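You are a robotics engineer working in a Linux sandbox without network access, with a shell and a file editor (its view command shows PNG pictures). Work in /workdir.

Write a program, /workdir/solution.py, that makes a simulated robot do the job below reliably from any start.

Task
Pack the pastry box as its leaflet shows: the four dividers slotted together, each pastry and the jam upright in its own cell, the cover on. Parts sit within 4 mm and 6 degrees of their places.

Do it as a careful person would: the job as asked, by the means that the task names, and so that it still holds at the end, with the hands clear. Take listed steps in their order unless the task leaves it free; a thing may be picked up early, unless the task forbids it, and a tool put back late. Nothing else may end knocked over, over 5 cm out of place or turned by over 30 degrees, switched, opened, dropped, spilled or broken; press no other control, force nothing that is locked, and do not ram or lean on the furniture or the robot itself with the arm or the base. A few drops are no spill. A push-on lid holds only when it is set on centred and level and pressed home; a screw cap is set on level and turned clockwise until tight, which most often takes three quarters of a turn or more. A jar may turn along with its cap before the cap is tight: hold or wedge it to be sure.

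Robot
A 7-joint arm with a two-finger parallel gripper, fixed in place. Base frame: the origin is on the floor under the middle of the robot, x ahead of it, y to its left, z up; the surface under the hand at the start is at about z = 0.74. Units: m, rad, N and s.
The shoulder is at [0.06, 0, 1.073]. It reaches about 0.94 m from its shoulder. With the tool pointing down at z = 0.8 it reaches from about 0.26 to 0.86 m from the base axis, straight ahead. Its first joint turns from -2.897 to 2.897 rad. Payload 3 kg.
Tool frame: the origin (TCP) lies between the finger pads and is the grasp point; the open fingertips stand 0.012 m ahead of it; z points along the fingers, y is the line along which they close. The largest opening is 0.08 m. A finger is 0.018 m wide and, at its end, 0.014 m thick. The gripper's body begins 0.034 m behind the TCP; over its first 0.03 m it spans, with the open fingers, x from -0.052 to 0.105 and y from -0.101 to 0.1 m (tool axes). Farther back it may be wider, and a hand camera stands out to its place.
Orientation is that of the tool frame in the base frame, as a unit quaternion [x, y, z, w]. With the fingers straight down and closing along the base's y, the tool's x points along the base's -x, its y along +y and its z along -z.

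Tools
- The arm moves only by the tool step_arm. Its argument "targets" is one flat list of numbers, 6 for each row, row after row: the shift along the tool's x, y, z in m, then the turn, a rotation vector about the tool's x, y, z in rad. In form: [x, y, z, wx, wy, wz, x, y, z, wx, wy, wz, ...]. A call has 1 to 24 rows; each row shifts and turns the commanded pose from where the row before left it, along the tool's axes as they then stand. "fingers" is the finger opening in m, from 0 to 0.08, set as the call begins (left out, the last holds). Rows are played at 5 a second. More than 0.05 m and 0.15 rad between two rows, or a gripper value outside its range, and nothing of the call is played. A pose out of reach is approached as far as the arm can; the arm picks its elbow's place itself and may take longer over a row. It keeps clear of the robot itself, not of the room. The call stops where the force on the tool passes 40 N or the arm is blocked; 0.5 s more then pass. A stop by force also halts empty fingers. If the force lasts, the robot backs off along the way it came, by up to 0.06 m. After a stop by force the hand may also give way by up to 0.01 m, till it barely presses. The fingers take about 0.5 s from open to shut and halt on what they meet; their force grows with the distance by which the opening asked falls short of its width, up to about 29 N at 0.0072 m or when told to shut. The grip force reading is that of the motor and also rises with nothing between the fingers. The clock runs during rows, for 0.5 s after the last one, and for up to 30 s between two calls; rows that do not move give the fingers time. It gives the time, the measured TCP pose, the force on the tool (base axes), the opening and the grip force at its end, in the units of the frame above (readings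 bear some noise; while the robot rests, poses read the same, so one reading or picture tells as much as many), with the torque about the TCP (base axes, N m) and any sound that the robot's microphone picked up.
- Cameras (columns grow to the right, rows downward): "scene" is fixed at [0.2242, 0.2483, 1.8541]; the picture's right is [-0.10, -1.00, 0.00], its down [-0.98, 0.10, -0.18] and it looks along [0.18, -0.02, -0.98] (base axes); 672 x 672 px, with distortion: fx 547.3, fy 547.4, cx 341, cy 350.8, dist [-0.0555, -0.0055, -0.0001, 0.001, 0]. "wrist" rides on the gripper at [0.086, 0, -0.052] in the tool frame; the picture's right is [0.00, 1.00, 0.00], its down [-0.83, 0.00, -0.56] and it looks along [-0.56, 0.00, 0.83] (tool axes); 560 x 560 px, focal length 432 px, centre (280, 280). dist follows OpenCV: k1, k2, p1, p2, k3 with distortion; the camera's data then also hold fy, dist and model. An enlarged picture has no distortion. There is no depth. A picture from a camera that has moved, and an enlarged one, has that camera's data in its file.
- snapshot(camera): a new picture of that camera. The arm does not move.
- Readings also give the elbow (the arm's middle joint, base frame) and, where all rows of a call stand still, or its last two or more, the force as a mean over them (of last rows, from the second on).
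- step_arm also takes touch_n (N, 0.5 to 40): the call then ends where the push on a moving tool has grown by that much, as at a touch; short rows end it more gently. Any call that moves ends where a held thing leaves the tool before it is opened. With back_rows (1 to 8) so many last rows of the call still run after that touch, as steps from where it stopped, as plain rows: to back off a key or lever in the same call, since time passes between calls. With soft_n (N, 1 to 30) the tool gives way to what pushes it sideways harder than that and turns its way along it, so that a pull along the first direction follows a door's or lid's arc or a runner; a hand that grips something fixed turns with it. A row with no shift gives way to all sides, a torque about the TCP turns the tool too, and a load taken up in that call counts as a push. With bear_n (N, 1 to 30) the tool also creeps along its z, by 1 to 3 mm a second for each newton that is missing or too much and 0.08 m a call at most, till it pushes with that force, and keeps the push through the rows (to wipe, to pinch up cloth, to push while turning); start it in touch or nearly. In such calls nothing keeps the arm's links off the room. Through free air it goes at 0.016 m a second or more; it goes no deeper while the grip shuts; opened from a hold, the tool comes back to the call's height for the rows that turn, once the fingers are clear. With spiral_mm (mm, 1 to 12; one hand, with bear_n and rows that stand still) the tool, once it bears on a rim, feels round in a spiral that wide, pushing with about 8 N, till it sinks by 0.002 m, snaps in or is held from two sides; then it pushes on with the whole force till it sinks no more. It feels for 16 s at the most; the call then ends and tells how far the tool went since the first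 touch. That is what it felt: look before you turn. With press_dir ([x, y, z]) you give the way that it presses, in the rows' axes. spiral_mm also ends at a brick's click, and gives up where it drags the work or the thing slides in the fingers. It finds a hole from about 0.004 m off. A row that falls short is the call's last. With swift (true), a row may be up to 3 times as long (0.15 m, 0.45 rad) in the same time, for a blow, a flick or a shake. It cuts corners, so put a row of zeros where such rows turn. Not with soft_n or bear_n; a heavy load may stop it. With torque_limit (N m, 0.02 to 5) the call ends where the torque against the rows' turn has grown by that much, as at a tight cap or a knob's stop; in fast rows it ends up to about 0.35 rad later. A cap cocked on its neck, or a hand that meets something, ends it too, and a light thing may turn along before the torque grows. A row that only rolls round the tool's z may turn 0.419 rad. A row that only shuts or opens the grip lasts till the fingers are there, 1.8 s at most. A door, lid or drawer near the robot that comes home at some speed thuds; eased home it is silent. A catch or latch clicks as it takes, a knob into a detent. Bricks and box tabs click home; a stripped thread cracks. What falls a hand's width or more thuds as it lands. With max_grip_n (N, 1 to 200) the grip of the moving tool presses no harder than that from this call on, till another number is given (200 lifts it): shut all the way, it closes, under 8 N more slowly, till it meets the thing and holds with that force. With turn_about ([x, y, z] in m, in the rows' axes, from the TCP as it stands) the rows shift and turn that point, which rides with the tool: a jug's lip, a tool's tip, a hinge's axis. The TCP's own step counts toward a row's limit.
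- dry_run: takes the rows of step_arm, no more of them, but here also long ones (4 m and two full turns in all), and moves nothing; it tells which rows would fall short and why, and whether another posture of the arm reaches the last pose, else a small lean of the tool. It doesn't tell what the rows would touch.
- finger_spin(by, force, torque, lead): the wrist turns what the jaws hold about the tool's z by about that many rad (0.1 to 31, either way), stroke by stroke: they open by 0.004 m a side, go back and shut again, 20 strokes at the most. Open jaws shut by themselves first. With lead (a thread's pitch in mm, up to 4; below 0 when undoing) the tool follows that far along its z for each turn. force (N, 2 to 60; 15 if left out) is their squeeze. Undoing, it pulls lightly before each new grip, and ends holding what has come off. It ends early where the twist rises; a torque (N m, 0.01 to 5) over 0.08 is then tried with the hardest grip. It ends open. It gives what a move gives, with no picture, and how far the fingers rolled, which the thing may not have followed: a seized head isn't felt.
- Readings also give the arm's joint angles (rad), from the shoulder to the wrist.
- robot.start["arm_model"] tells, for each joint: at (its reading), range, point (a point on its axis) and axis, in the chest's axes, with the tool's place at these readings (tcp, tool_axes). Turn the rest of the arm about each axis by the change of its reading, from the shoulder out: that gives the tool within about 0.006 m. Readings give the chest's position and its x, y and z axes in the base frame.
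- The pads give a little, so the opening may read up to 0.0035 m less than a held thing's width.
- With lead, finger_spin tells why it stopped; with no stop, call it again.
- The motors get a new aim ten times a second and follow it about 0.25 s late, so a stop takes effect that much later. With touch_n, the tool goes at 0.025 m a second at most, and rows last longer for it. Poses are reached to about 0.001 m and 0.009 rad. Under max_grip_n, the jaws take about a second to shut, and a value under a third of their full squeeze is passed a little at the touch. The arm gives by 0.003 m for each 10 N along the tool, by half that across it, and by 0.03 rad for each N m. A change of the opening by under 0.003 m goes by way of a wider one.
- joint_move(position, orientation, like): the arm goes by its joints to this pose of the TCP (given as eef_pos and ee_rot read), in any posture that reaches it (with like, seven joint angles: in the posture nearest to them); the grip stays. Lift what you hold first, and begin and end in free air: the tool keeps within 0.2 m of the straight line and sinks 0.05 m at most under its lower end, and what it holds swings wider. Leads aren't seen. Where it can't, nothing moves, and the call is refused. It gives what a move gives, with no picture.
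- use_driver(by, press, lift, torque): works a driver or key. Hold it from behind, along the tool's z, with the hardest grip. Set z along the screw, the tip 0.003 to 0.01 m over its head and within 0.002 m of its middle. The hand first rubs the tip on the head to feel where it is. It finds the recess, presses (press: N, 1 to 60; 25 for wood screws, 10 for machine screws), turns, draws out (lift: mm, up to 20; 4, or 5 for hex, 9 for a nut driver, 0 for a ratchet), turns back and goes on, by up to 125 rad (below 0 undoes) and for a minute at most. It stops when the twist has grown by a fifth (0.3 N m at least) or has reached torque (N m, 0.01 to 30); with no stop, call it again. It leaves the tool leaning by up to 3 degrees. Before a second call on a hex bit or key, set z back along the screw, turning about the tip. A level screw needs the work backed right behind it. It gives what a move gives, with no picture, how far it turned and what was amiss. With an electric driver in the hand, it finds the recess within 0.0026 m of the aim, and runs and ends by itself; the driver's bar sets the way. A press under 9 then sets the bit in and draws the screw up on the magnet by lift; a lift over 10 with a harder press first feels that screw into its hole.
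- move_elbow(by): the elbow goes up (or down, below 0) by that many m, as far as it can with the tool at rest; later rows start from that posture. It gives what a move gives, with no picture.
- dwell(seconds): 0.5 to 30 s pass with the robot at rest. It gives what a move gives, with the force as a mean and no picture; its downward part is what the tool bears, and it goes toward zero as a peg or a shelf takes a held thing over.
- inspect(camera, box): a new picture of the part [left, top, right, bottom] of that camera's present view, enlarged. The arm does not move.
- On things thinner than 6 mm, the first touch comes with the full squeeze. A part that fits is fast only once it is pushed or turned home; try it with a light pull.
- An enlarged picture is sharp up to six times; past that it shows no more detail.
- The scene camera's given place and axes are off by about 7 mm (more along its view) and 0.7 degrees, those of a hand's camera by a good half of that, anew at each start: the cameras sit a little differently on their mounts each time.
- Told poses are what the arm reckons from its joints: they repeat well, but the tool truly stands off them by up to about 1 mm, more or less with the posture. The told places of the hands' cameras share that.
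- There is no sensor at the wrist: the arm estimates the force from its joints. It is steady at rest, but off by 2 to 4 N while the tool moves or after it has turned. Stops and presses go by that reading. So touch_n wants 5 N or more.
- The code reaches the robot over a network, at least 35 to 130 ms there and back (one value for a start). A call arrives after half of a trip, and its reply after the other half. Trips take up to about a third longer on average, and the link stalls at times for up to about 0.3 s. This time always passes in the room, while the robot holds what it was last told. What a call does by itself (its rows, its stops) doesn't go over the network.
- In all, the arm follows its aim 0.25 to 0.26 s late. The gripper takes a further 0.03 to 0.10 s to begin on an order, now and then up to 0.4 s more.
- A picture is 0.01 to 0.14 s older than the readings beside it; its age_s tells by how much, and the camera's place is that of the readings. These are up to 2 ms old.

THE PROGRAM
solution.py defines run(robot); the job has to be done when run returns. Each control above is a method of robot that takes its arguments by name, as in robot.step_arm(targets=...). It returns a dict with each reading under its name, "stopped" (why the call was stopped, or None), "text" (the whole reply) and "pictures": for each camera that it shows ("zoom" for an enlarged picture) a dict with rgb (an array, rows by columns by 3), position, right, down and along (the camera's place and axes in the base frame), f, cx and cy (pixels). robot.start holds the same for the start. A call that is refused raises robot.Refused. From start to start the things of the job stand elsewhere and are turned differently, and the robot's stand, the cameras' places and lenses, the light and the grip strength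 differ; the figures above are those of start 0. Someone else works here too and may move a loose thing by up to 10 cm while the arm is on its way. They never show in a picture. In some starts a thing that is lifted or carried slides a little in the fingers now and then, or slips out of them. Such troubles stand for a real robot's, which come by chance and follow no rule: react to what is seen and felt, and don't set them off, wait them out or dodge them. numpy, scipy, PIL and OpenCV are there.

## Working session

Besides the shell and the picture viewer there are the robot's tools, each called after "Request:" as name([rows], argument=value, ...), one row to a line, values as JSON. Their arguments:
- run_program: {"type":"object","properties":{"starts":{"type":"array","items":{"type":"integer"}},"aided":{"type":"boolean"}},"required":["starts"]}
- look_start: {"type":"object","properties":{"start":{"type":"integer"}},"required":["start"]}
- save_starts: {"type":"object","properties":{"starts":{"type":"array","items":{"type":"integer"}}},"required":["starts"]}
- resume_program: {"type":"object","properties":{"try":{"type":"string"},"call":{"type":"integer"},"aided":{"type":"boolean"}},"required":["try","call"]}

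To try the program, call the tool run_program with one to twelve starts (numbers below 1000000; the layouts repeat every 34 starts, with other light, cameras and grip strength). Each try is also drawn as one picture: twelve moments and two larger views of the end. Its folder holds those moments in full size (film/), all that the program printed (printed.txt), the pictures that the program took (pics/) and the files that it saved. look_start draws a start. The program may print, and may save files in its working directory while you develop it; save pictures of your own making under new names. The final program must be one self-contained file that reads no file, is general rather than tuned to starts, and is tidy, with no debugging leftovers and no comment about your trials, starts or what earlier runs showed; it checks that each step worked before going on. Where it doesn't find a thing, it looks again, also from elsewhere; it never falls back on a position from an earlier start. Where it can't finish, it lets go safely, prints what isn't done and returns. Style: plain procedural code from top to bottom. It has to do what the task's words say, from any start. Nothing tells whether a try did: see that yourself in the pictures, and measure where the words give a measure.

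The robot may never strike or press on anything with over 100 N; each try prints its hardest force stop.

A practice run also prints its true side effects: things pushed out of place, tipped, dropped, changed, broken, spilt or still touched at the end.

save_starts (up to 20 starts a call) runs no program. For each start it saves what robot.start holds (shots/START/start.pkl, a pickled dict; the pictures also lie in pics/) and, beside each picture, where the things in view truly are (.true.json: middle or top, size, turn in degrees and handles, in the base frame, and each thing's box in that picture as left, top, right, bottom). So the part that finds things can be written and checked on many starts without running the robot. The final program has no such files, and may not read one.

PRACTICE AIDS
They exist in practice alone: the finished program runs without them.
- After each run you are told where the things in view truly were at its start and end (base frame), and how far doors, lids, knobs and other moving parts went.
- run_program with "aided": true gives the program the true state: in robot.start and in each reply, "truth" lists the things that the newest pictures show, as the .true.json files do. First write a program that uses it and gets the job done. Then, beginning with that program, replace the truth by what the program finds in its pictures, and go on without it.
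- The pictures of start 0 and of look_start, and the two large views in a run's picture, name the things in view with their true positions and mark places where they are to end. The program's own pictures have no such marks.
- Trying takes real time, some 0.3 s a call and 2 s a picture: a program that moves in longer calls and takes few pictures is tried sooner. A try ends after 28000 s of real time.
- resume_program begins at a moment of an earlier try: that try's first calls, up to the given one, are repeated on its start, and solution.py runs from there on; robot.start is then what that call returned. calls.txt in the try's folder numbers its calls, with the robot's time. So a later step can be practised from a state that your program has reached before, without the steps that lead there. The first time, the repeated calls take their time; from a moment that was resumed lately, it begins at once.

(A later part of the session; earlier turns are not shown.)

```bash
cd /workdir && ls . src dev runs | head -120 && wc -l src/*.py
```

```text
.:
dev
pics
runs
shots
solution.py
src
start0
view

dev:
build.py
cal1.py
e2.py
e3.py
e4.py
e5.py
e6.py
ed.py
explib.py
hook.py
lab.py
mont.py
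replay.py
sum.py
t1.py
t10.py
t11.py
t12.py
t13.py
t14.py
t15.py
t16.py
t17.py
t18.py
t19.py
t2.py
t20.py
t3.py
t4.py
t5.py
t6.py
t7.py
t8.py
t9.py
tomo.py
truth.py
vis0.py

runs:
002_start1
004_start0
005_start2
006_start9
007_start9
008_start2
009_start12
009_start14
009_start23
009_start24
009_start25
009_start26
010_start9
011_start9
012_start2
012_start5
012_start6
012_start9
013_start6
014_start6
015_start0
015_start1
015_start10
015_start13
015_start16
015_start5
015_start6
015_start9

src:
p1_geometry.py
p2_models.py
p3_vision.py
p4_search.py
p5_room.py
p6_plans.py
p7_motion.py
p8_scene.py
p9_job.py
   83 src/p1_geometry.py
  270 src/p2_models.py
  258 src/p3_vision.py
  209 src/p4_search.py
   72 src/p5_room.py
  124 src/p6_plans.py
  153 src/p7_motion.py
  131 src/p8_scene.py
  312 src/p9_job.py
 1612 total
```

```bash
cd /workdir && cat src/p1_geometry.py src/p2_models.py src/p3_vision.py
```

```text
"""Packs the pastry box: long dividers, short dividers, three rows of pastries, cover.

Everything is found with the hand camera, by fitting models of the things to the edges in its
pictures. Lengths are in metres, but the models' tables are written in millimetres.
"""
import functools
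import itertools
from types import SimpleNamespace

import cv2
import numpy as np
from scipy import ndimage
from scipy.spatial.transform import Rotation

MM = 0.001
X, Y, Z = np.eye(3)
CORNERS = np.array(list(itertools.product((-1, 1), repeat=3)))


# ---------------------------------------------------------------- geometry

def turn(vector):
    return Rotation.from_rotvec(vector).as_matrix()


def turn_of(axes):
    return Rotation.from_matrix(axes).as_rotvec()


def pose(place=(0, 0, 0), axes=np.eye(3)):
    matrix = np.eye(4)
    matrix[:3, :3], matrix[:3, 3] = axes, place
    return matrix


def inverse(frame):
    return pose(-frame[:3, :3].T @ frame[:3, 3], frame[:3, :3].T)


def apply(frame, points):
    return np.asarray(points) @ frame[:3, :3].T + frame[:3, 3]


def shifted(frame, shift):
    return pose(frame[:3, 3] + shift, frame[:3, :3])


def unit(vectors):
    return vectors / np.maximum(np.linalg.norm(vectors, axis=-1, keepdims=True), 1e-12)


def wrap(angle, period=2 * np.pi):
    return (angle + period / 2) % period - period / 2


def bearing(vector):
    return np.arctan2(vector[1], vector[0])


def level(angle):
    return np.array([np.cos(angle), np.sin(angle), 0.0])


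def apart(a, b):
    """Distance and angle between two poses."""
    return np.linalg.norm(a[:3, 3] - b[:3, 3]), np.linalg.norm(turn_of(a[:3, :3].T @ b[:3, :3]))


def spread(a, b):
    """Distance between two poses as seen from above."""
    return np.linalg.norm(a[:2, 3] - b[:2, 3])


def swing(a, b):
    """The shortest turn that takes direction a to direction b."""
    axis = np.cross(a, b)
    return turn(unit(axis) * np.arctan2(np.linalg.norm(axis), a @ b))


def corners(frame, blocks):
    return apply(frame, (blocks[:, None, :3] + CORNERS * blocks[:, None, 3:]).reshape(-1, 3))


# ---------------------------------------------------------------- models of the things

# How brightness, redness and yellowness change across an edge, from the thing outward:
# three weights for the signed changes, three for changes either way.
GREEN, BRIGHT, DARK, BAKED, PLAIN = range(5)
CONTRASTS = np.array([[0.2, 1.0, 0.0, 0.0, 0.0, 0.0],
                      [-1.0, 0.0, 0.0, 0.0, 0.0, 0.0],
                      [1.0, 0.0, 0.0, 0.0, 0.0, 0.0],
                      [0.0, -1.0, -0.15, 0.3, 0.0, 0.0],
                      [0.0, 0.0, 0.0, 0.8, 0.8, 0.1]], np.float32)
IS_GREEN, IS_BROWN, IS_PALE = range(3)

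TABLE = 0.74
FLOOR = 3 * MM
RIM = 25 * MM
CELL = np.array([63, 53, 0]) * MM
LARGE = ("leaflet", "box", "cover", "pan", "rack")
DIVIDERS = ("long divider", "short divider")
PASTRIES = ("croissant", "swirl", "chocolate roll", "brioche", "jam")
ROWS = (("croissant", "swirl", "chocolate roll"),
        ("brioche", "jam", "brioche"),
        ("chocolate roll", "swirl", "croissant"))
COUNTS = {"leaflet": 1, "box": 1, "cover": 1, "pan": 1, "rack": 1, "long divider": 2, "short divider": 2,
          "croissant": 2, "swirl": 2, "chocolate roll": 2, "brioche": 2, "jam": 1}

# Spots of the print that are lighter than the spots half a turn from them.
PRINTS = {"box": [(x, 0, 3) for x in (-64.5, -54, -38, -10.5, 59.5, 70)] + [(17, 51, 3), (17, -53, 3)],
          "cover": [(x, -59, 49.3) for x in range(-30, 31, 2)] + [(x, -34, 49.3) for x in range(-64, 65, 4)]}

# A pastry's top: its height, and the ranges of how deep its dark lines are and of how red it is.
TOPS = {"croissant": (27, (0.08, 0.45), (0.28, 0.75)), "chocolate roll": (29, (0.2, 3), (0.28, 0.75)),
        "swirl": (29, (0.22, 3), (0.14, 0.47)), "brioche": (28, (0.04, 0.35), (0.42, 0.85)),
        "jam": (42, (0.001, 0.05), (-0.12, 0.42))}


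def edge(a, b, out, contrast, step=7):
    """Rows of (point, tangent, outward direction, contrast) along a straight edge."""
    a, b = np.array(a, float), np.array(b, float)
    count = max(1, round(np.linalg.norm(b - a) / step))
    return [np.r_[(a + (b - a) * (i + 0.5) / count) * MM, unit(b - a), out, contrast]
            for i in range(count)]


def outline(x, y, z, contrast, corner=0, side=1, step=7):
    """The four edges of a level rectangle with these half sizes."""
    rows = []
    for s in (-1, 1):
        rows += edge((s * x, corner - y, z), (s * x, y - corner, z), side * s * X, contrast, step)
        rows += edge((corner - x, s * y, z), (x - corner, s * y, z), side * s * Y, contrast, step)
    return rows


def curve(points, contrast, side=1):
    """Edge rows along a chain of points; outward is to its right, seen from above."""
    points = np.array(points, float)
    return [edge(a, b, side * unit(np.cross(b - a, Z)), contrast, 1e3)[0]
            for a, b in zip(points, points[1:])]


def ring(radius, z, count=32):
    return [radius * level(a) + z * Z for a in np.linspace(0, 2 * np.pi, count + 1)]


def slice_across(x, middle, width, height, slant=0):
    """A cross section of a rolled pastry: round above, flattened below."""
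    angles = np.linspace(0, 2 * np.pi, 24, endpoint=False)
    rise = np.where(np.sin(angles) > 0, 0.62, 0.48) * np.sin(angles)
    across = width * np.cos(angles)
    return np.c_[x + slant * across, middle + across, height * np.maximum(0.38 + rise, 0)]


def patch(xs, ys, z, colour, weight):
    """Rows of (point, colour, weight) over an area that has this colour, or lacks it."""
    return [(x * MM, y * MM, z * MM, colour, weight / (len(xs) * len(ys))) for x in xs for y in ys]


def baked(x, y, z):
    """A brown top of these half sizes, with nothing brown close around it."""
    inside = [(k * x * np.cos(a) * MM, k * y * np.sin(a) * MM, z * MM, IS_BROWN, 0.6 / 16)
              for k in (0.3, 0.7) for a in np.arange(8) * np.pi / 4]
    return inside + [((x + 14) * np.cos(a) * MM, (y + 14) * np.sin(a) * MM, z * MM, IS_BROWN, -0.4 / 12)
                     for a in np.arange(12) * np.pi / 6]


def model(blocks, edges=(), patches=(), lumps=(), rests=(np.eye(4),), period=np.pi, slack=0.4):
    """Blocks (middle, half size) fill a thing's room; lumps are convex pieces of its outline."""
    blocks = np.array(blocks, float) * MM
    return SimpleNamespace(blocks=blocks, edges=np.array(edges).reshape(-1, 10),
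                           patches=np.array(patches).reshape(-1, 5),
                           lumps=[(np.vstack(points) * MM, contrast) for points, contrast in lumps],
                           rests=rests, period=period, slack=slack * MM,
                           size=np.max(np.abs(blocks[:, :2]) + blocks[:, 3:5]))


def box_model():
    edges = outline(96, 81, 24.5, BRIGHT, 3) + outline(93, 78, 24.5, BRIGHT, 3, -1)
    edges += outline(102, 87, 1.8, GREEN, 3)
    blocks = [(0, 0, 1, 102, 87, 1)]
    for s in (-1, 1):
        blocks += [(s * 94.5, 0, 12.35, 1.5, 81, 12.35), (0, s * 79.5, 12.35, 96, 1.5, 12.35)]
        for e in (-1, 1):
            edges += edge((s * 31.5 + e * 0.8, -76, 3), (s * 31.5 + e * 0.8, 76, 3), e * X, DARK)
            edges += edge((-90, s * 26.5 + e * 0.8, 3), (90, s * 26.5 + e * 0.8, 3), e * Y, DARK)
    patches = patch((-63, 0, 63), (-67, -39, -13, 13, 39, 67), 3, IS_PALE, 0.3)
    return model(blocks, edges, patches)


def cover_model():
    edges = outline(100, 85, 49.3, GREEN, 3) + outline(100, 85, 0, GREEN, 3, step=14)
    edges += outline(90, 75, 49.3, BRIGHT, 10) + outline(88, 73, 49.3, BRIGHT, 10, -1)
    for x, y in itertools.product((-100, 100), (-85, 85)):
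        edges += edge((x, y, 3), (x, y, 46), (x / 100, y / 85, 0), GREEN)
    patches = patch((-75, -50, 50, 75), (-62, -15, 15, 62), 49.3, IS_GREEN, 0.6)
    return model([(0, 0, 24.6, 100, 85, 24.6), (0, 0, 63.6, 40, 2.5, 14.4)], edges, patches)


def pan_model():
    edges = outline(121.7, 134.7, 23.3, PLAIN, 25) + outline(117.5, 130.5, 24, BRIGHT, 25, -1)
    edges += outline(107.5, 120.5, 1.5, PLAIN, 20, step=14)
    blocks = []
    for s in (-1, 1):
        for x, z, wide, high in ((119.7, 22, 2.2, 1.5), (116.2, 16, 2.2, 5), (111.8, 6.5, 2.5, 5)):
            blocks += [(s * x, 0, z, wide, x + 1, high), (0, s * (x + 13), z, x - 12, wide, high)]
        blocks += [(s * 111.5, e * 124.5, 17, 5.5, 5.5, 7) for e in (-1, 1)]
    return model(blocks, edges, slack=0.8)


def rack_model():
    edges, blocks = [], [(0, 0, 1, 68, 62, 1)]
    for s in (-1, 1):
        edges += edge((-55, s * 62, 1.5), (55, s * 62, 1.5), s * Y, BAKED)
        for low, high in ((-62, -47), (-43, -17), (-13, 13), (17, 43), (47, 62)):
            blocks.append((s * 62, (low + high) / 2, 4, 6, (high - low) / 2, 4))
            edges += edge((s * 68, low, 8), (s * 68, high, 8), s * X, PLAIN, 5)
            edges += edge((s * 56, low, 8), (s * 56, high, 8), -s * X, PLAIN, 5)
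            edges += edge((s * 56, low, 8), (s * 68, low, 8), -Y, PLAIN)
            edges += edge((s * 56, high, 8), (s * 68, high, 8), Y, PLAIN)
    patches = patch((-62, -20, 20, 62), (-56, -30, 0, 30, 56), 4, IS_BROWN, 0.7)
    patches += patch((-40, 0, 40), (-70, 70), 4, IS_BROWN, -0.2)
    patches += patch((-77, 77), (-30, 0, 30), 4, IS_BROWN, -0.2)
    return model(blocks, edges, patches, slack=0.6)


def leaflet_model():
    """The board's own frame: the middle of its foot, with y running up its face."""
    edges = edge((-205, 0, 0), (205, 0, 0), -Y, BRIGHT)
    for s in (-1, 1):
        edges += edge((s * 210, 5, 0), (s * 210, 290, 0), s * X, BRIGHT)
    patches = patch((-190, -160, -20, 20, 170, 190), (15, 30), 0, IS_PALE, 0.3)
    patches += patch((-115, -100, -85, 80, 100, 120), (35, 50), 0, IS_GREEN, 0.6)
    patches += patch((-180, -20, 20, 180), (35, 50), 0, IS_GREEN, -0.6)
    return model([(0, 155, -12, 210, 155, 12)], edges, patches,
                 rests=[pose(axes=turn(np.radians(60) * X))], period=2 * np.pi, slack=0.8)


def divider_model(half, slot, slotted):
    """Its frame is at its middle, upright as in the box; slotted is +1 for slots that open upward."""
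    edges = []
    for s, e in itertools.product((-1, 1), (-1, 1)):
        spans = [(3 - half, half - 3)]
        if e == slotted:
            spans = [(3 - half, -slot - 4), (4 - slot, slot - 4), (slot + 4, half - 3)]
        for low, high in spans:
            edges += edge((low, s * 1.5, e * 10), (high, s * 1.5, e * 10), s * Y + e * Z, PLAIN)
        edges += edge((e * half, s * 1.5, -6), (e * half, s * 1.5, 9), e * X + s * Y, PLAIN, 3)
        for side in (-1, 1):
            x = e * slot + side * 2
            edges += edge((x, s * 1.5, slotted), (x, s * 1.5, slotted * 7), s * Y - side * X, PLAIN, 3)
    for e in (-1, 1):
        edges += 3 * edge((e * half, -1.5, 10), (e * half, 1.5, 10), e * X + Z, PLAIN)
        if slotted > 0:
            for side in (-1, 1):
                x = e * slot + side * 4.5
                edges += 2 * edge((x, -1.5, 10), (x, 1.5, 10), Z - side * X, PLAIN)
    patches = patch(np.linspace(12 - half, half - 12, 14), [0], 9, IS_BROWN, 0.5)
    patches += patch((3 - half, 7 - half, half - 7, half - 3), [0], 9, IS_BROWN, 0.4)
    patches += patch((-half - 9, -half - 4, half + 4, half + 9), [0], 9, IS_BROWN, -0.35)
    rests = [pose(10 * MM * Z), pose(1.5 * MM * Z, turn(np.pi / 2 * X)), pose(10 * MM * Z, turn(np.pi * X))]
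    return model([(0, 0, 0, half, 1.5, 10)], edges, patches, rests=rests)


def resting(lumps, *turns):
    """The poses in which these lumps lie on a level surface after each of the turns."""
    points = np.vstack([np.vstack(points) for points, _ in lumps]) * MM
    middle = np.array([0, 0, points[:, 2].max() / 2])
    rests = []
    for vector in [np.zeros(3), *turns]:
        axes = turn(vector)
        rests.append(pose(np.r_[-(axes @ middle)[:2], -(points @ axes[2]).min()], axes))
    return rests


def croissant_model():
    bands = ((6.1, 0.07, 0, 18.7, 31.2, 1), (11.3, 0.08, 0.5, 15.1, 26.5, 1.08), (16.5, 0.14, 1.6, 11.7, 20, 1.11),
             (20, 0.16, 3, 8.2, 16.3, 1.18), (23.5, 0.05, 4.8, 5.3, 10.8, 1.25), (27, 0, 7.3, 1.6, 5.3, 2.4))
    lumps, edges, near, lean = [], [], 0, 0
    for far, slant, middle, width, height, taper in bands:
        outer = slice_across(far, middle, width, height, slant)
        inner = slice_across(near, middle - 0.3 * (taper - 1) * width, taper * width, taper * height, lean)
        for s in (-1, 1):
            lumps.append(([inner * (s, 1, 1), outer * (s, 1, 1)], BAKED))
            edges += curve(outer[1:12] * (s, 1, 1), PLAIN) if far < 21 else []
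        near, lean = far, slant
    blocks = [(0, 0, 12, 7, 17, 12), (0, 0, 15, 7, 10, 15), (0, 1, 9, 16, 11, 9), (0, 5, 4, 25, 5, 4)]
    return model(blocks, edges, baked(23, 17, 18), lumps, rests=resting(lumps, np.pi * Y, -1.9 * X, 1.9 * X),
                 period=2 * np.pi, slack=0.75)


def roll_model():
    sections = ((0, 1), (10, 0.99), (17, 0.94), (21, 0.85), (23.7, 0.62))
    lumps = [([slice_across(s * x, 0, 18.8 * k, 31 * k) + 13 * (1 - k) * Z
               for x, k in sections for s in (-1, 1)], BAKED)]
    edges = []
    for x, side in itertools.product((-11.7, 0, 11.7), (-1, 1)):
        stripe = slice_across(x + side * 1.0, 0, 19.1, 31.3)[3:10]
        edges += 2 * curve(stripe + 0.1 * stripe[:, 1:2] * X, DARK, -side)
    blocks = [(0, 0, 11, 22, 16.5, 11), (0, 0, 14.5, 20, 9, 14.5)]
    return model(blocks, edges, baked(24, 19, 18), lumps, rests=resting(lumps, np.pi * X, np.pi / 2 * Y, np.pi / 2 * X),
                 slack=0.9)


def round_blocks(radius, low, high):
    return [(0, 0, (low + high) / 2, radius * a, radius * b, (high - low) / 2)
            for a, b in ((0.9, 0.44), (0.71, 0.71), (0.44, 0.9))]


def swirl_model():
    lumps = [([ring(r, z) for r, z in ((19, 0), (20.7, 5), (21, 15), (20.3, 26.5), (18, 29))], BAKED)]
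    return model(round_blocks(21, 0, 28), curve(ring(19.5, 28.5, 24), PLAIN), baked(21, 21, 18), lumps,
                 rests=resting(lumps, np.pi * X, np.pi / 2 * Y),
                 period=0, slack=0.9)


def brioche_model():
    body = ((16.5, 0), (20.2, 13), (19.6, 17), (17, 21.5), (12.5, 25), (7, 27))
    knob = [ring(9.1 * np.cos(a), 30.8 + 8.2 * np.sin(a), 20) for a in np.linspace(-0.8, 1.4, 7)]
    lumps = [([ring(r, z) for r, z in body], BAKED), (knob, BAKED)]
    edges = curve(ring(19.8, 14.5, 24), BAKED)
    return model(round_blocks(20, 0, 17) + round_blocks(9, 17, 37), edges, baked(20, 20, 18), lumps,
                 rests=resting(lumps, 2.2 * Y), period=0, slack=0.9)


def jam_model():
    lumps = [([ring(19, 0), ring(20, 2), ring(20, 30)], PLAIN),
             ([ring(19.5, 33), ring(19.5, 41), ring(18.6, 42)], PLAIN)]
    edges = curve(ring(19, 41.9, 24), PLAIN) + curve(ring(19.6, 33, 24), PLAIN)
    return model(round_blocks(20, 0, 41.5), edges, lumps=lumps,
                 rests=resting(lumps, np.pi * X, np.pi / 2 * Y), period=0, slack=0.7)


MODELS = {"box": box_model(), "cover": cover_model(), "pan": pan_model(), "rack": rack_model(),
          "leaflet": leaflet_model(),
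          "long divider": divider_model(92, 31.5, 1), "short divider": divider_model(77, 26.5, -1),
          "croissant": croissant_model(), "chocolate roll": roll_model(), "swirl": swirl_model(),
          "brioche": brioche_model(), "jam": jam_model()}


def new_thing(kind, where):
    return SimpleNamespace(kind=kind, pose=where, match=0.0, seen=0.0, packed=None, spoilt=[])


def finger_blocks(gap):
    blocks = []
    for s in (-1, 1):
        blocks += [(0, s * (gap / 2 + 7 * MM), 1.5 * MM, 9 * MM, 7 * MM, 10.5 * MM),
                   (0, s * (gap / 2 + 12 * MM), -13 * MM, 10 * MM, 8 * MM, 5 * MM),
                   (0, s * (gap / 2 + 17 * MM), -29 * MM, 10.5 * MM, 9.5 * MM, 11 * MM)]
    return np.array(blocks)


# ---------------------------------------------------------------- fitting models to pictures

MOUNT = pose((0.0864, 0, -0.0519), turn(-0.597 * Y) @ turn(np.pi / 2 * Z))
SLIDING = np.eye(6)[[0, 1, 5]]
FREE = np.eye(6)


def new_view(picture, tcp, gap):
    """A hand-camera picture with the tool pose at which it was taken."""
    told = Rotation.from_matrix(np.array([picture[k] for k in ("right", "down", "along")]).T).as_matrix()
    light = cv2.GaussianBlur(picture["rgb"].astype(np.float32), (0, 0), 0.6) + 8
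    red, green, blue = np.log(light).transpose(2, 0, 1)
    maps = np.dstack([(red + green) / 2, red - green, green - blue])
    return SimpleNamespace(tool=pose(tcp, told @ MOUNT[:3, :3].T), gap=gap, f=picture["f"],
                           centre=np.array([picture["cx"], picture["cy"]]) - 0.5,
                           maps=maps, usual=np.median(maps[:400:4, ::4], axis=(0, 1)))


def eye(job, view):
    return view.tool @ job.mount


def project(job, view, points):
    local = apply(inverse(eye(job, view)), points)
    return view.f * local[..., :2] / np.maximum(local[..., 2:], 1e-4) + view.centre


def sample(view, pixels):
    pixels = np.clip(pixels, -1, 2000).astype(np.float32)
    return cv2.remap(view.maps, pixels[..., 0], pixels[..., 1], cv2.INTER_LINEAR,
                     borderMode=cv2.BORDER_REPLICATE)


def behind(frame, blocks, points, camera):
    """Which points have one of these blocks between them and the camera."""
    start = apply(inverse(frame), points)[:, None] - blocks[:, :3]
    ray = (apply(inverse(frame), camera) - blocks[:, :3]) - start
    ray[np.abs(ray) < 1e-9] = 1e-9
    a, b = (-blocks[:, 3:] - start) / ray, (blocks[:, 3:] - start) / ray
    return (np.maximum(np.minimum(a, b).max(2), 0) < np.minimum(np.maximum(a, b).min(2), 1)).any(1)


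def grown(blocks, by):
    return blocks + np.r_[0, 0, 0, by, by, by]


def in_sight(job, view, points, thing=None):
    """Which points are in the picture and not hidden by the fingers or by other known things."""
    camera = eye(job, view)[:3, 3]
    pixels = project(job, view, points)
    clear = ((pixels > 4) & (pixels < np.array(view.maps.shape[1::-1]) - 5)).all(1)
    if clear.any():
        clear &= ~behind(view.tool, grown(finger_blocks(view.gap), job.doubt), points, camera)
        for other in job.things:
            if other is not thing and (np.linalg.norm(points[:, :2] - other.pose[:2, 3], axis=1).min()
                                       < 1.5 * MODELS[other.kind].size + 0.08):
                clear &= ~behind(other.pose, grown(MODELS[other.kind].blocks, -0.2 * MM), points, camera)
    return clear


def near_picture(job, view, thing):
    local = apply(inverse(eye(job, view)), thing.pose[:3, 3])
    return np.abs(local[:2]).max() < local[2] * view.centre[0] / view.f + 1.8 * MODELS[thing.kind].size


def contours(job, thing, view):
    """The outlines of the thing's lumps in a view, as pixel polygons with their points in space."""
    found = []
    for points, contrast in MODELS[thing.kind].lumps:
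        points = apply(thing.pose, points)
        pixels = project(job, view, points).astype(np.float32)
        order = cv2.convexHull(pixels, returnPoints=False)[:, 0]
        found.append((pixels[order], points[order], contrast))
    return found


def visible_edges(job, thing, view):
    """Edge rows of the thing, in the base frame, that the thing itself does not hide."""
    shape, camera = MODELS[thing.kind], eye(job, view)[:3, 3]
    rows = shape.edges.copy()
    rows[:, :3] = apply(thing.pose, rows[:, :3])
    rows[:, 3:9] = (rows[:, 3:9].reshape(-1, 3) @ thing.pose[:3, :3].T).reshape(-1, 6)
    rows = [rows[~behind(thing.pose, grown(shape.blocks, -0.3 * MM), rows[:, :3], camera)]]
    lumps = contours(job, thing, view)
    for polygon, points, contrast in lumps:
        loop = np.vstack([points, points[:1]])
        run = np.r_[0, np.cumsum(np.linalg.norm(np.cross(np.diff(loop, axis=0), unit(points - camera)), axis=1))]
        at = np.arange(0, run[-1], 2 * MM)
        spots, ahead, back = (np.c_[tuple(np.interp((at + d) % run[-1], run, loop[:, k]) for k in range(3))]
                              for d in (0, 0.5 * MM, -0.5 * MM))
        tangent = unit(ahead - back)
        out = unit(np.cross(tangent, spots - camera))
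        out *= np.sign(np.sum(out * (spots - points.mean(0)), axis=1, keepdims=True))
        beside = project(job, view, spots + 0.7 * MM * out)
        free = [not any(other is not polygon and cv2.pointPolygonTest(other, tuple(p), False) > 0
                        for other, _, _ in lumps) for p in beside]
        rows.append(np.c_[spots, tangent, out, np.full(len(at), contrast)][free])
    return np.vstack(rows)


def probe(job, thing, views, reach):
    """Looks across every visible edge of the thing for how strong an edge lies at each offset."""
    offsets = np.linspace(-reach, reach, 41)
    parts, share = [], 0
    for view in views:
        if not near_picture(job, view, thing):
            continue
        rows = visible_edges(job, thing, view)
        rays = rows[:, :3] - eye(job, view)[:3, 3]
        across = np.cross(rows[:, 3:6], unit(rays))
        keep = in_sight(job, view, rows[:, :3], thing) & (np.linalg.norm(across, axis=1) > 0.25)
        if not keep.any():
            continue
        share = max(share, keep.mean())
        rows, across = rows[keep], unit(across[keep])
        across *= np.where(np.sum(across * rows[:, 6:9], axis=1, keepdims=True) < 0, -1, 1)
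        grain = np.linalg.norm(rays[keep], axis=1) / view.f
        here = project(job, view, rows[:, :3])
        normal = (project(job, view, rows[:, :3] + MM * across) - here) / MM
        along = (project(job, view, rows[:, :3] + MM * rows[:, 3:6]) - here) * 0.7
        half = np.maximum(grain, max(reach / 16, MODELS[thing.kind].slack / 2))[:, None]
        change = 0
        for side, slide in itertools.product((-1, 1), (-1, 0, 1)):
            pixels = (here + slide * along)[:, None] + (offsets + side * half)[..., None] * normal[:, None]
            change = change + side * sample(view, pixels) / 3
        weights = CONTRASTS[rows[:, 9].astype(int)][:, None]
        strength = np.sum(np.dstack([change, np.abs(change)]) * weights, axis=2)
        parts.append((rows[:, :3], across, np.maximum(strength, 0), grain))
    if not parts:
        return None
    points, across, strength, grain = (np.concatenate(p) for p in zip(*parts))
    return SimpleNamespace(points=points, across=across, strength=strength, offsets=offsets, share=share,
                           noise=np.hypot(0.7 * grain, MODELS[thing.kind].slack))


def peaks(found):
    """Offset and strength of the best edge near each probed point."""
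    offsets, strength = found.offsets, found.strength
    best = np.argmax((strength * (1 - 0.6 * (offsets / offsets[-1]) ** 2))[:, 1:-1], axis=1) + 1
    near = np.abs(np.arange(len(offsets)) - best[:, None]) <= 4
    top = strength[np.arange(len(best)), best]
    mass = near * np.maximum(strength - 0.7 * top[:, None], 0) + 1e-9
    return mass @ offsets / mass.sum(1), top


def solve(slopes, offset, strength, noise, stiffness):
    """Robust least squares for the steps that bring the probed points onto their edges."""
    step = np.zeros(slopes.shape[1])
    for scale in (20, 6, 3, 1.5, 1, 1):
        miss = (offset - slopes @ step) / noise
        weight = strength ** 2 / (strength ** 2 + 0.01) / (1 + (miss / scale) ** 2) ** 2 / noise ** 2
        step = np.linalg.solve(slopes.T @ (slopes * weight[:, None]) + np.diag(stiffness),
                               slopes.T @ (weight * offset))
    return step


def vote(slopes, found):
    """The step, out of a grid of them, that puts the most points on an edge."""
    count, reach = slopes.shape[1], found.offsets[-1]
    ticks = {1: 33, 2: 25, 3: 13, 4: 7}.get(count, 5)
    steps = np.array(list(itertools.product(np.linspace(-1, 1, ticks), repeat=count))) * 0.75 * reach
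    worth = ndimage.maximum_filter1d(found.strength / (found.strength + 0.15), 2 * (12 // ticks) + 1, axis=1)
    worth = ndimage.gaussian_filter1d(worth, 1.0, axis=1)
    pick = np.arange(0, len(worth), 1 + len(worth) // 700)
    index = np.clip(np.rint(steps @ slopes[pick].T * (20 / reach) + 20).astype(int), 0, 40)
    return steps[np.argmax(worth[pick, index].mean(1) - 0.01 * np.sum((steps / reach) ** 2, axis=1))]


def slopes_of(found, origin):
    return np.c_[found.across, np.cross(found.points - origin, found.across)]


def moved(frame, twist, origin):
    axes = turn(twist[3:])
    return pose(origin + twist[:3] + axes @ (frame[:3, 3] - origin), axes @ frame[:3, :3])


def fit(job, thing, views, reach=4 * MM, ways=SLIDING, origin=None):
    """Moves the thing, in the given ways, onto the pictures' edges; notes how well it matches."""
    shape = MODELS[thing.kind]
    if not shape.period and thing.pose[2, 2] ** 2 > 0.99 and ways is SLIDING:
        ways = ways[:2]
    ways = ways * np.repeat([1, 1 / shape.size], 3)
    thing.match = thing.seen = 0.0
    fine = 2
    while fine >= 0:
        least = max(1.5 * MM, 2.5 * shape.slack)
        found = probe(job, thing, views, max(reach, least))
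        if found is None or len(found.points) < 10:
            return thing
        centre = thing.pose[:3, 3] if origin is None else origin
        slopes = slopes_of(found, centre) @ ways.T
        if reach > least:
            thing.pose = moved(thing.pose, vote(slopes, found) @ ways, centre)
            reach *= 0.45
        else:
            if fine and len(ways):
                step = solve(slopes, *peaks(found), found.noise, np.full(len(ways), MM ** -2))
                thing.pose = moved(thing.pose, step @ ways, centre)
            fine -= 1
    offset, strength = peaks(found)
    hits = np.minimum(strength / 0.12, 1) * np.exp(-0.5 * (offset / found.noise) ** 2)
    telling = (found.across @ thing.pose[:3, :3][:, np.abs(thing.pose[2, :3]) < 0.75]) ** 2
    thing.match = np.sqrt(hits.mean() * np.min(hits @ telling / (telling.sum(0) + 1)))
    thing.seen = found.share
    return thing


def likeness(job, thing, views):
    """From 0 to 1, how well the top of a pastry has the dark lines and the redness of its kind."""
    height, lines, redness = TOPS[thing.kind]
    steps = np.arange(-12, 13)
    spots = apply(thing.pose, np.dstack([*np.meshgrid(steps, steps), np.full((25, 25), height)]) * MM)
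    views = [view for view in views if in_sight(job, view, spots[::8, ::8].reshape(-1, 3), thing).mean() > 0.9]
    if not views or thing.pose[2, 2] < 0.9:
        return 0.85
    view = max(views, key=lambda view: unit(eye(job, view)[:3, 3] - thing.pose[:3, 3])[2])
    light, red, yellow = sample(view, project(job, view, spots)).transpose(2, 0, 1)
    depth = max(np.percentile(ndimage.grey_closing(light, (5, 5)) - light, 90), 0.002)
    red = np.median(red) - job.neutral
    pale = max(0, 0.3 - np.median(yellow) + view.usual[2])
    return np.exp(-np.linalg.norm([np.log(depth / np.clip(depth, *lines)), (red - np.clip(red, *redness)) / 0.2, pale / 0.4]))


def read_heading(job, thing, views):
    """Turns the box or the cover half round if its print shows that it faces the other way."""
    spots, lighter = np.array(PRINTS[thing.kind]) * MM, 0
    for view in views:
        pair = apply(thing.pose, np.array([spots, spots * (-1, -1, 1)]))
        light = sample(view, project(job, view, pair))[..., 0]
        lighter += np.sum((light[0] - light[1])[in_sight(job, view, pair[0], thing)
                                                & in_sight(job, view, pair[1], thing)])
    if lighter < 0:
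        thing.pose = thing.pose @ pose(axes=turn(np.pi * Z))


def calibrate(job, box, views):
    """Finds how the camera sits on its mount, and the counter's height, from views of the box."""
    twins = [fit(job, new_thing("box", box.pose), [view], 14 * MM) for view in views]
    pairs = [(view, twin.pose) for view, twin in zip(views, twins) if twin.match > 0.2 and twin.seen > 0.35]
    for stage in range(7):
        slopes, parts = [], []
        for view, start in pairs:
            found = probe(job, new_thing("box", start), [view], (3 if stage < 3 else 1.5) * MM)
            lag = np.sum((apply(box.pose @ inverse(start), found.points) - found.points) * found.across, axis=1)
            camera = eye(job, view)
            own = slopes_of(found, camera[:3, 3]).reshape(-1, 3) @ camera[:3, :3]
            slopes.append(np.c_[slopes_of(found, box.pose[:3, 3])[:, [0, 1, 2, 5]], -own.reshape(-1, 6)])
            offset, strength = peaks(found)
            parts.append((offset - lag, strength, found.noise))
        step = solve(np.vstack(slopes), *(np.concatenate(p) for p in zip(*parts)), np.full(10, 1e4))
        box.pose = moved(box.pose, np.r_[step[:3], 0, 0, step[3]], box.pose[:3, 3])
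        job.mount = job.mount @ pose(step[4:7], turn(step[7:]))
        agree = [fit(job, new_thing("box", box.pose), [view], 0, FREE[:0]).match for view, _ in pairs]
        pairs = [(view, box.pose) for (view, _), match in zip(pairs, agree)
                 if stage != 3 or match > 0.7 * np.median(agree)]
    job.table = box.pose[2, 3]
    return sum(match > 0.55 for match in agree)
```

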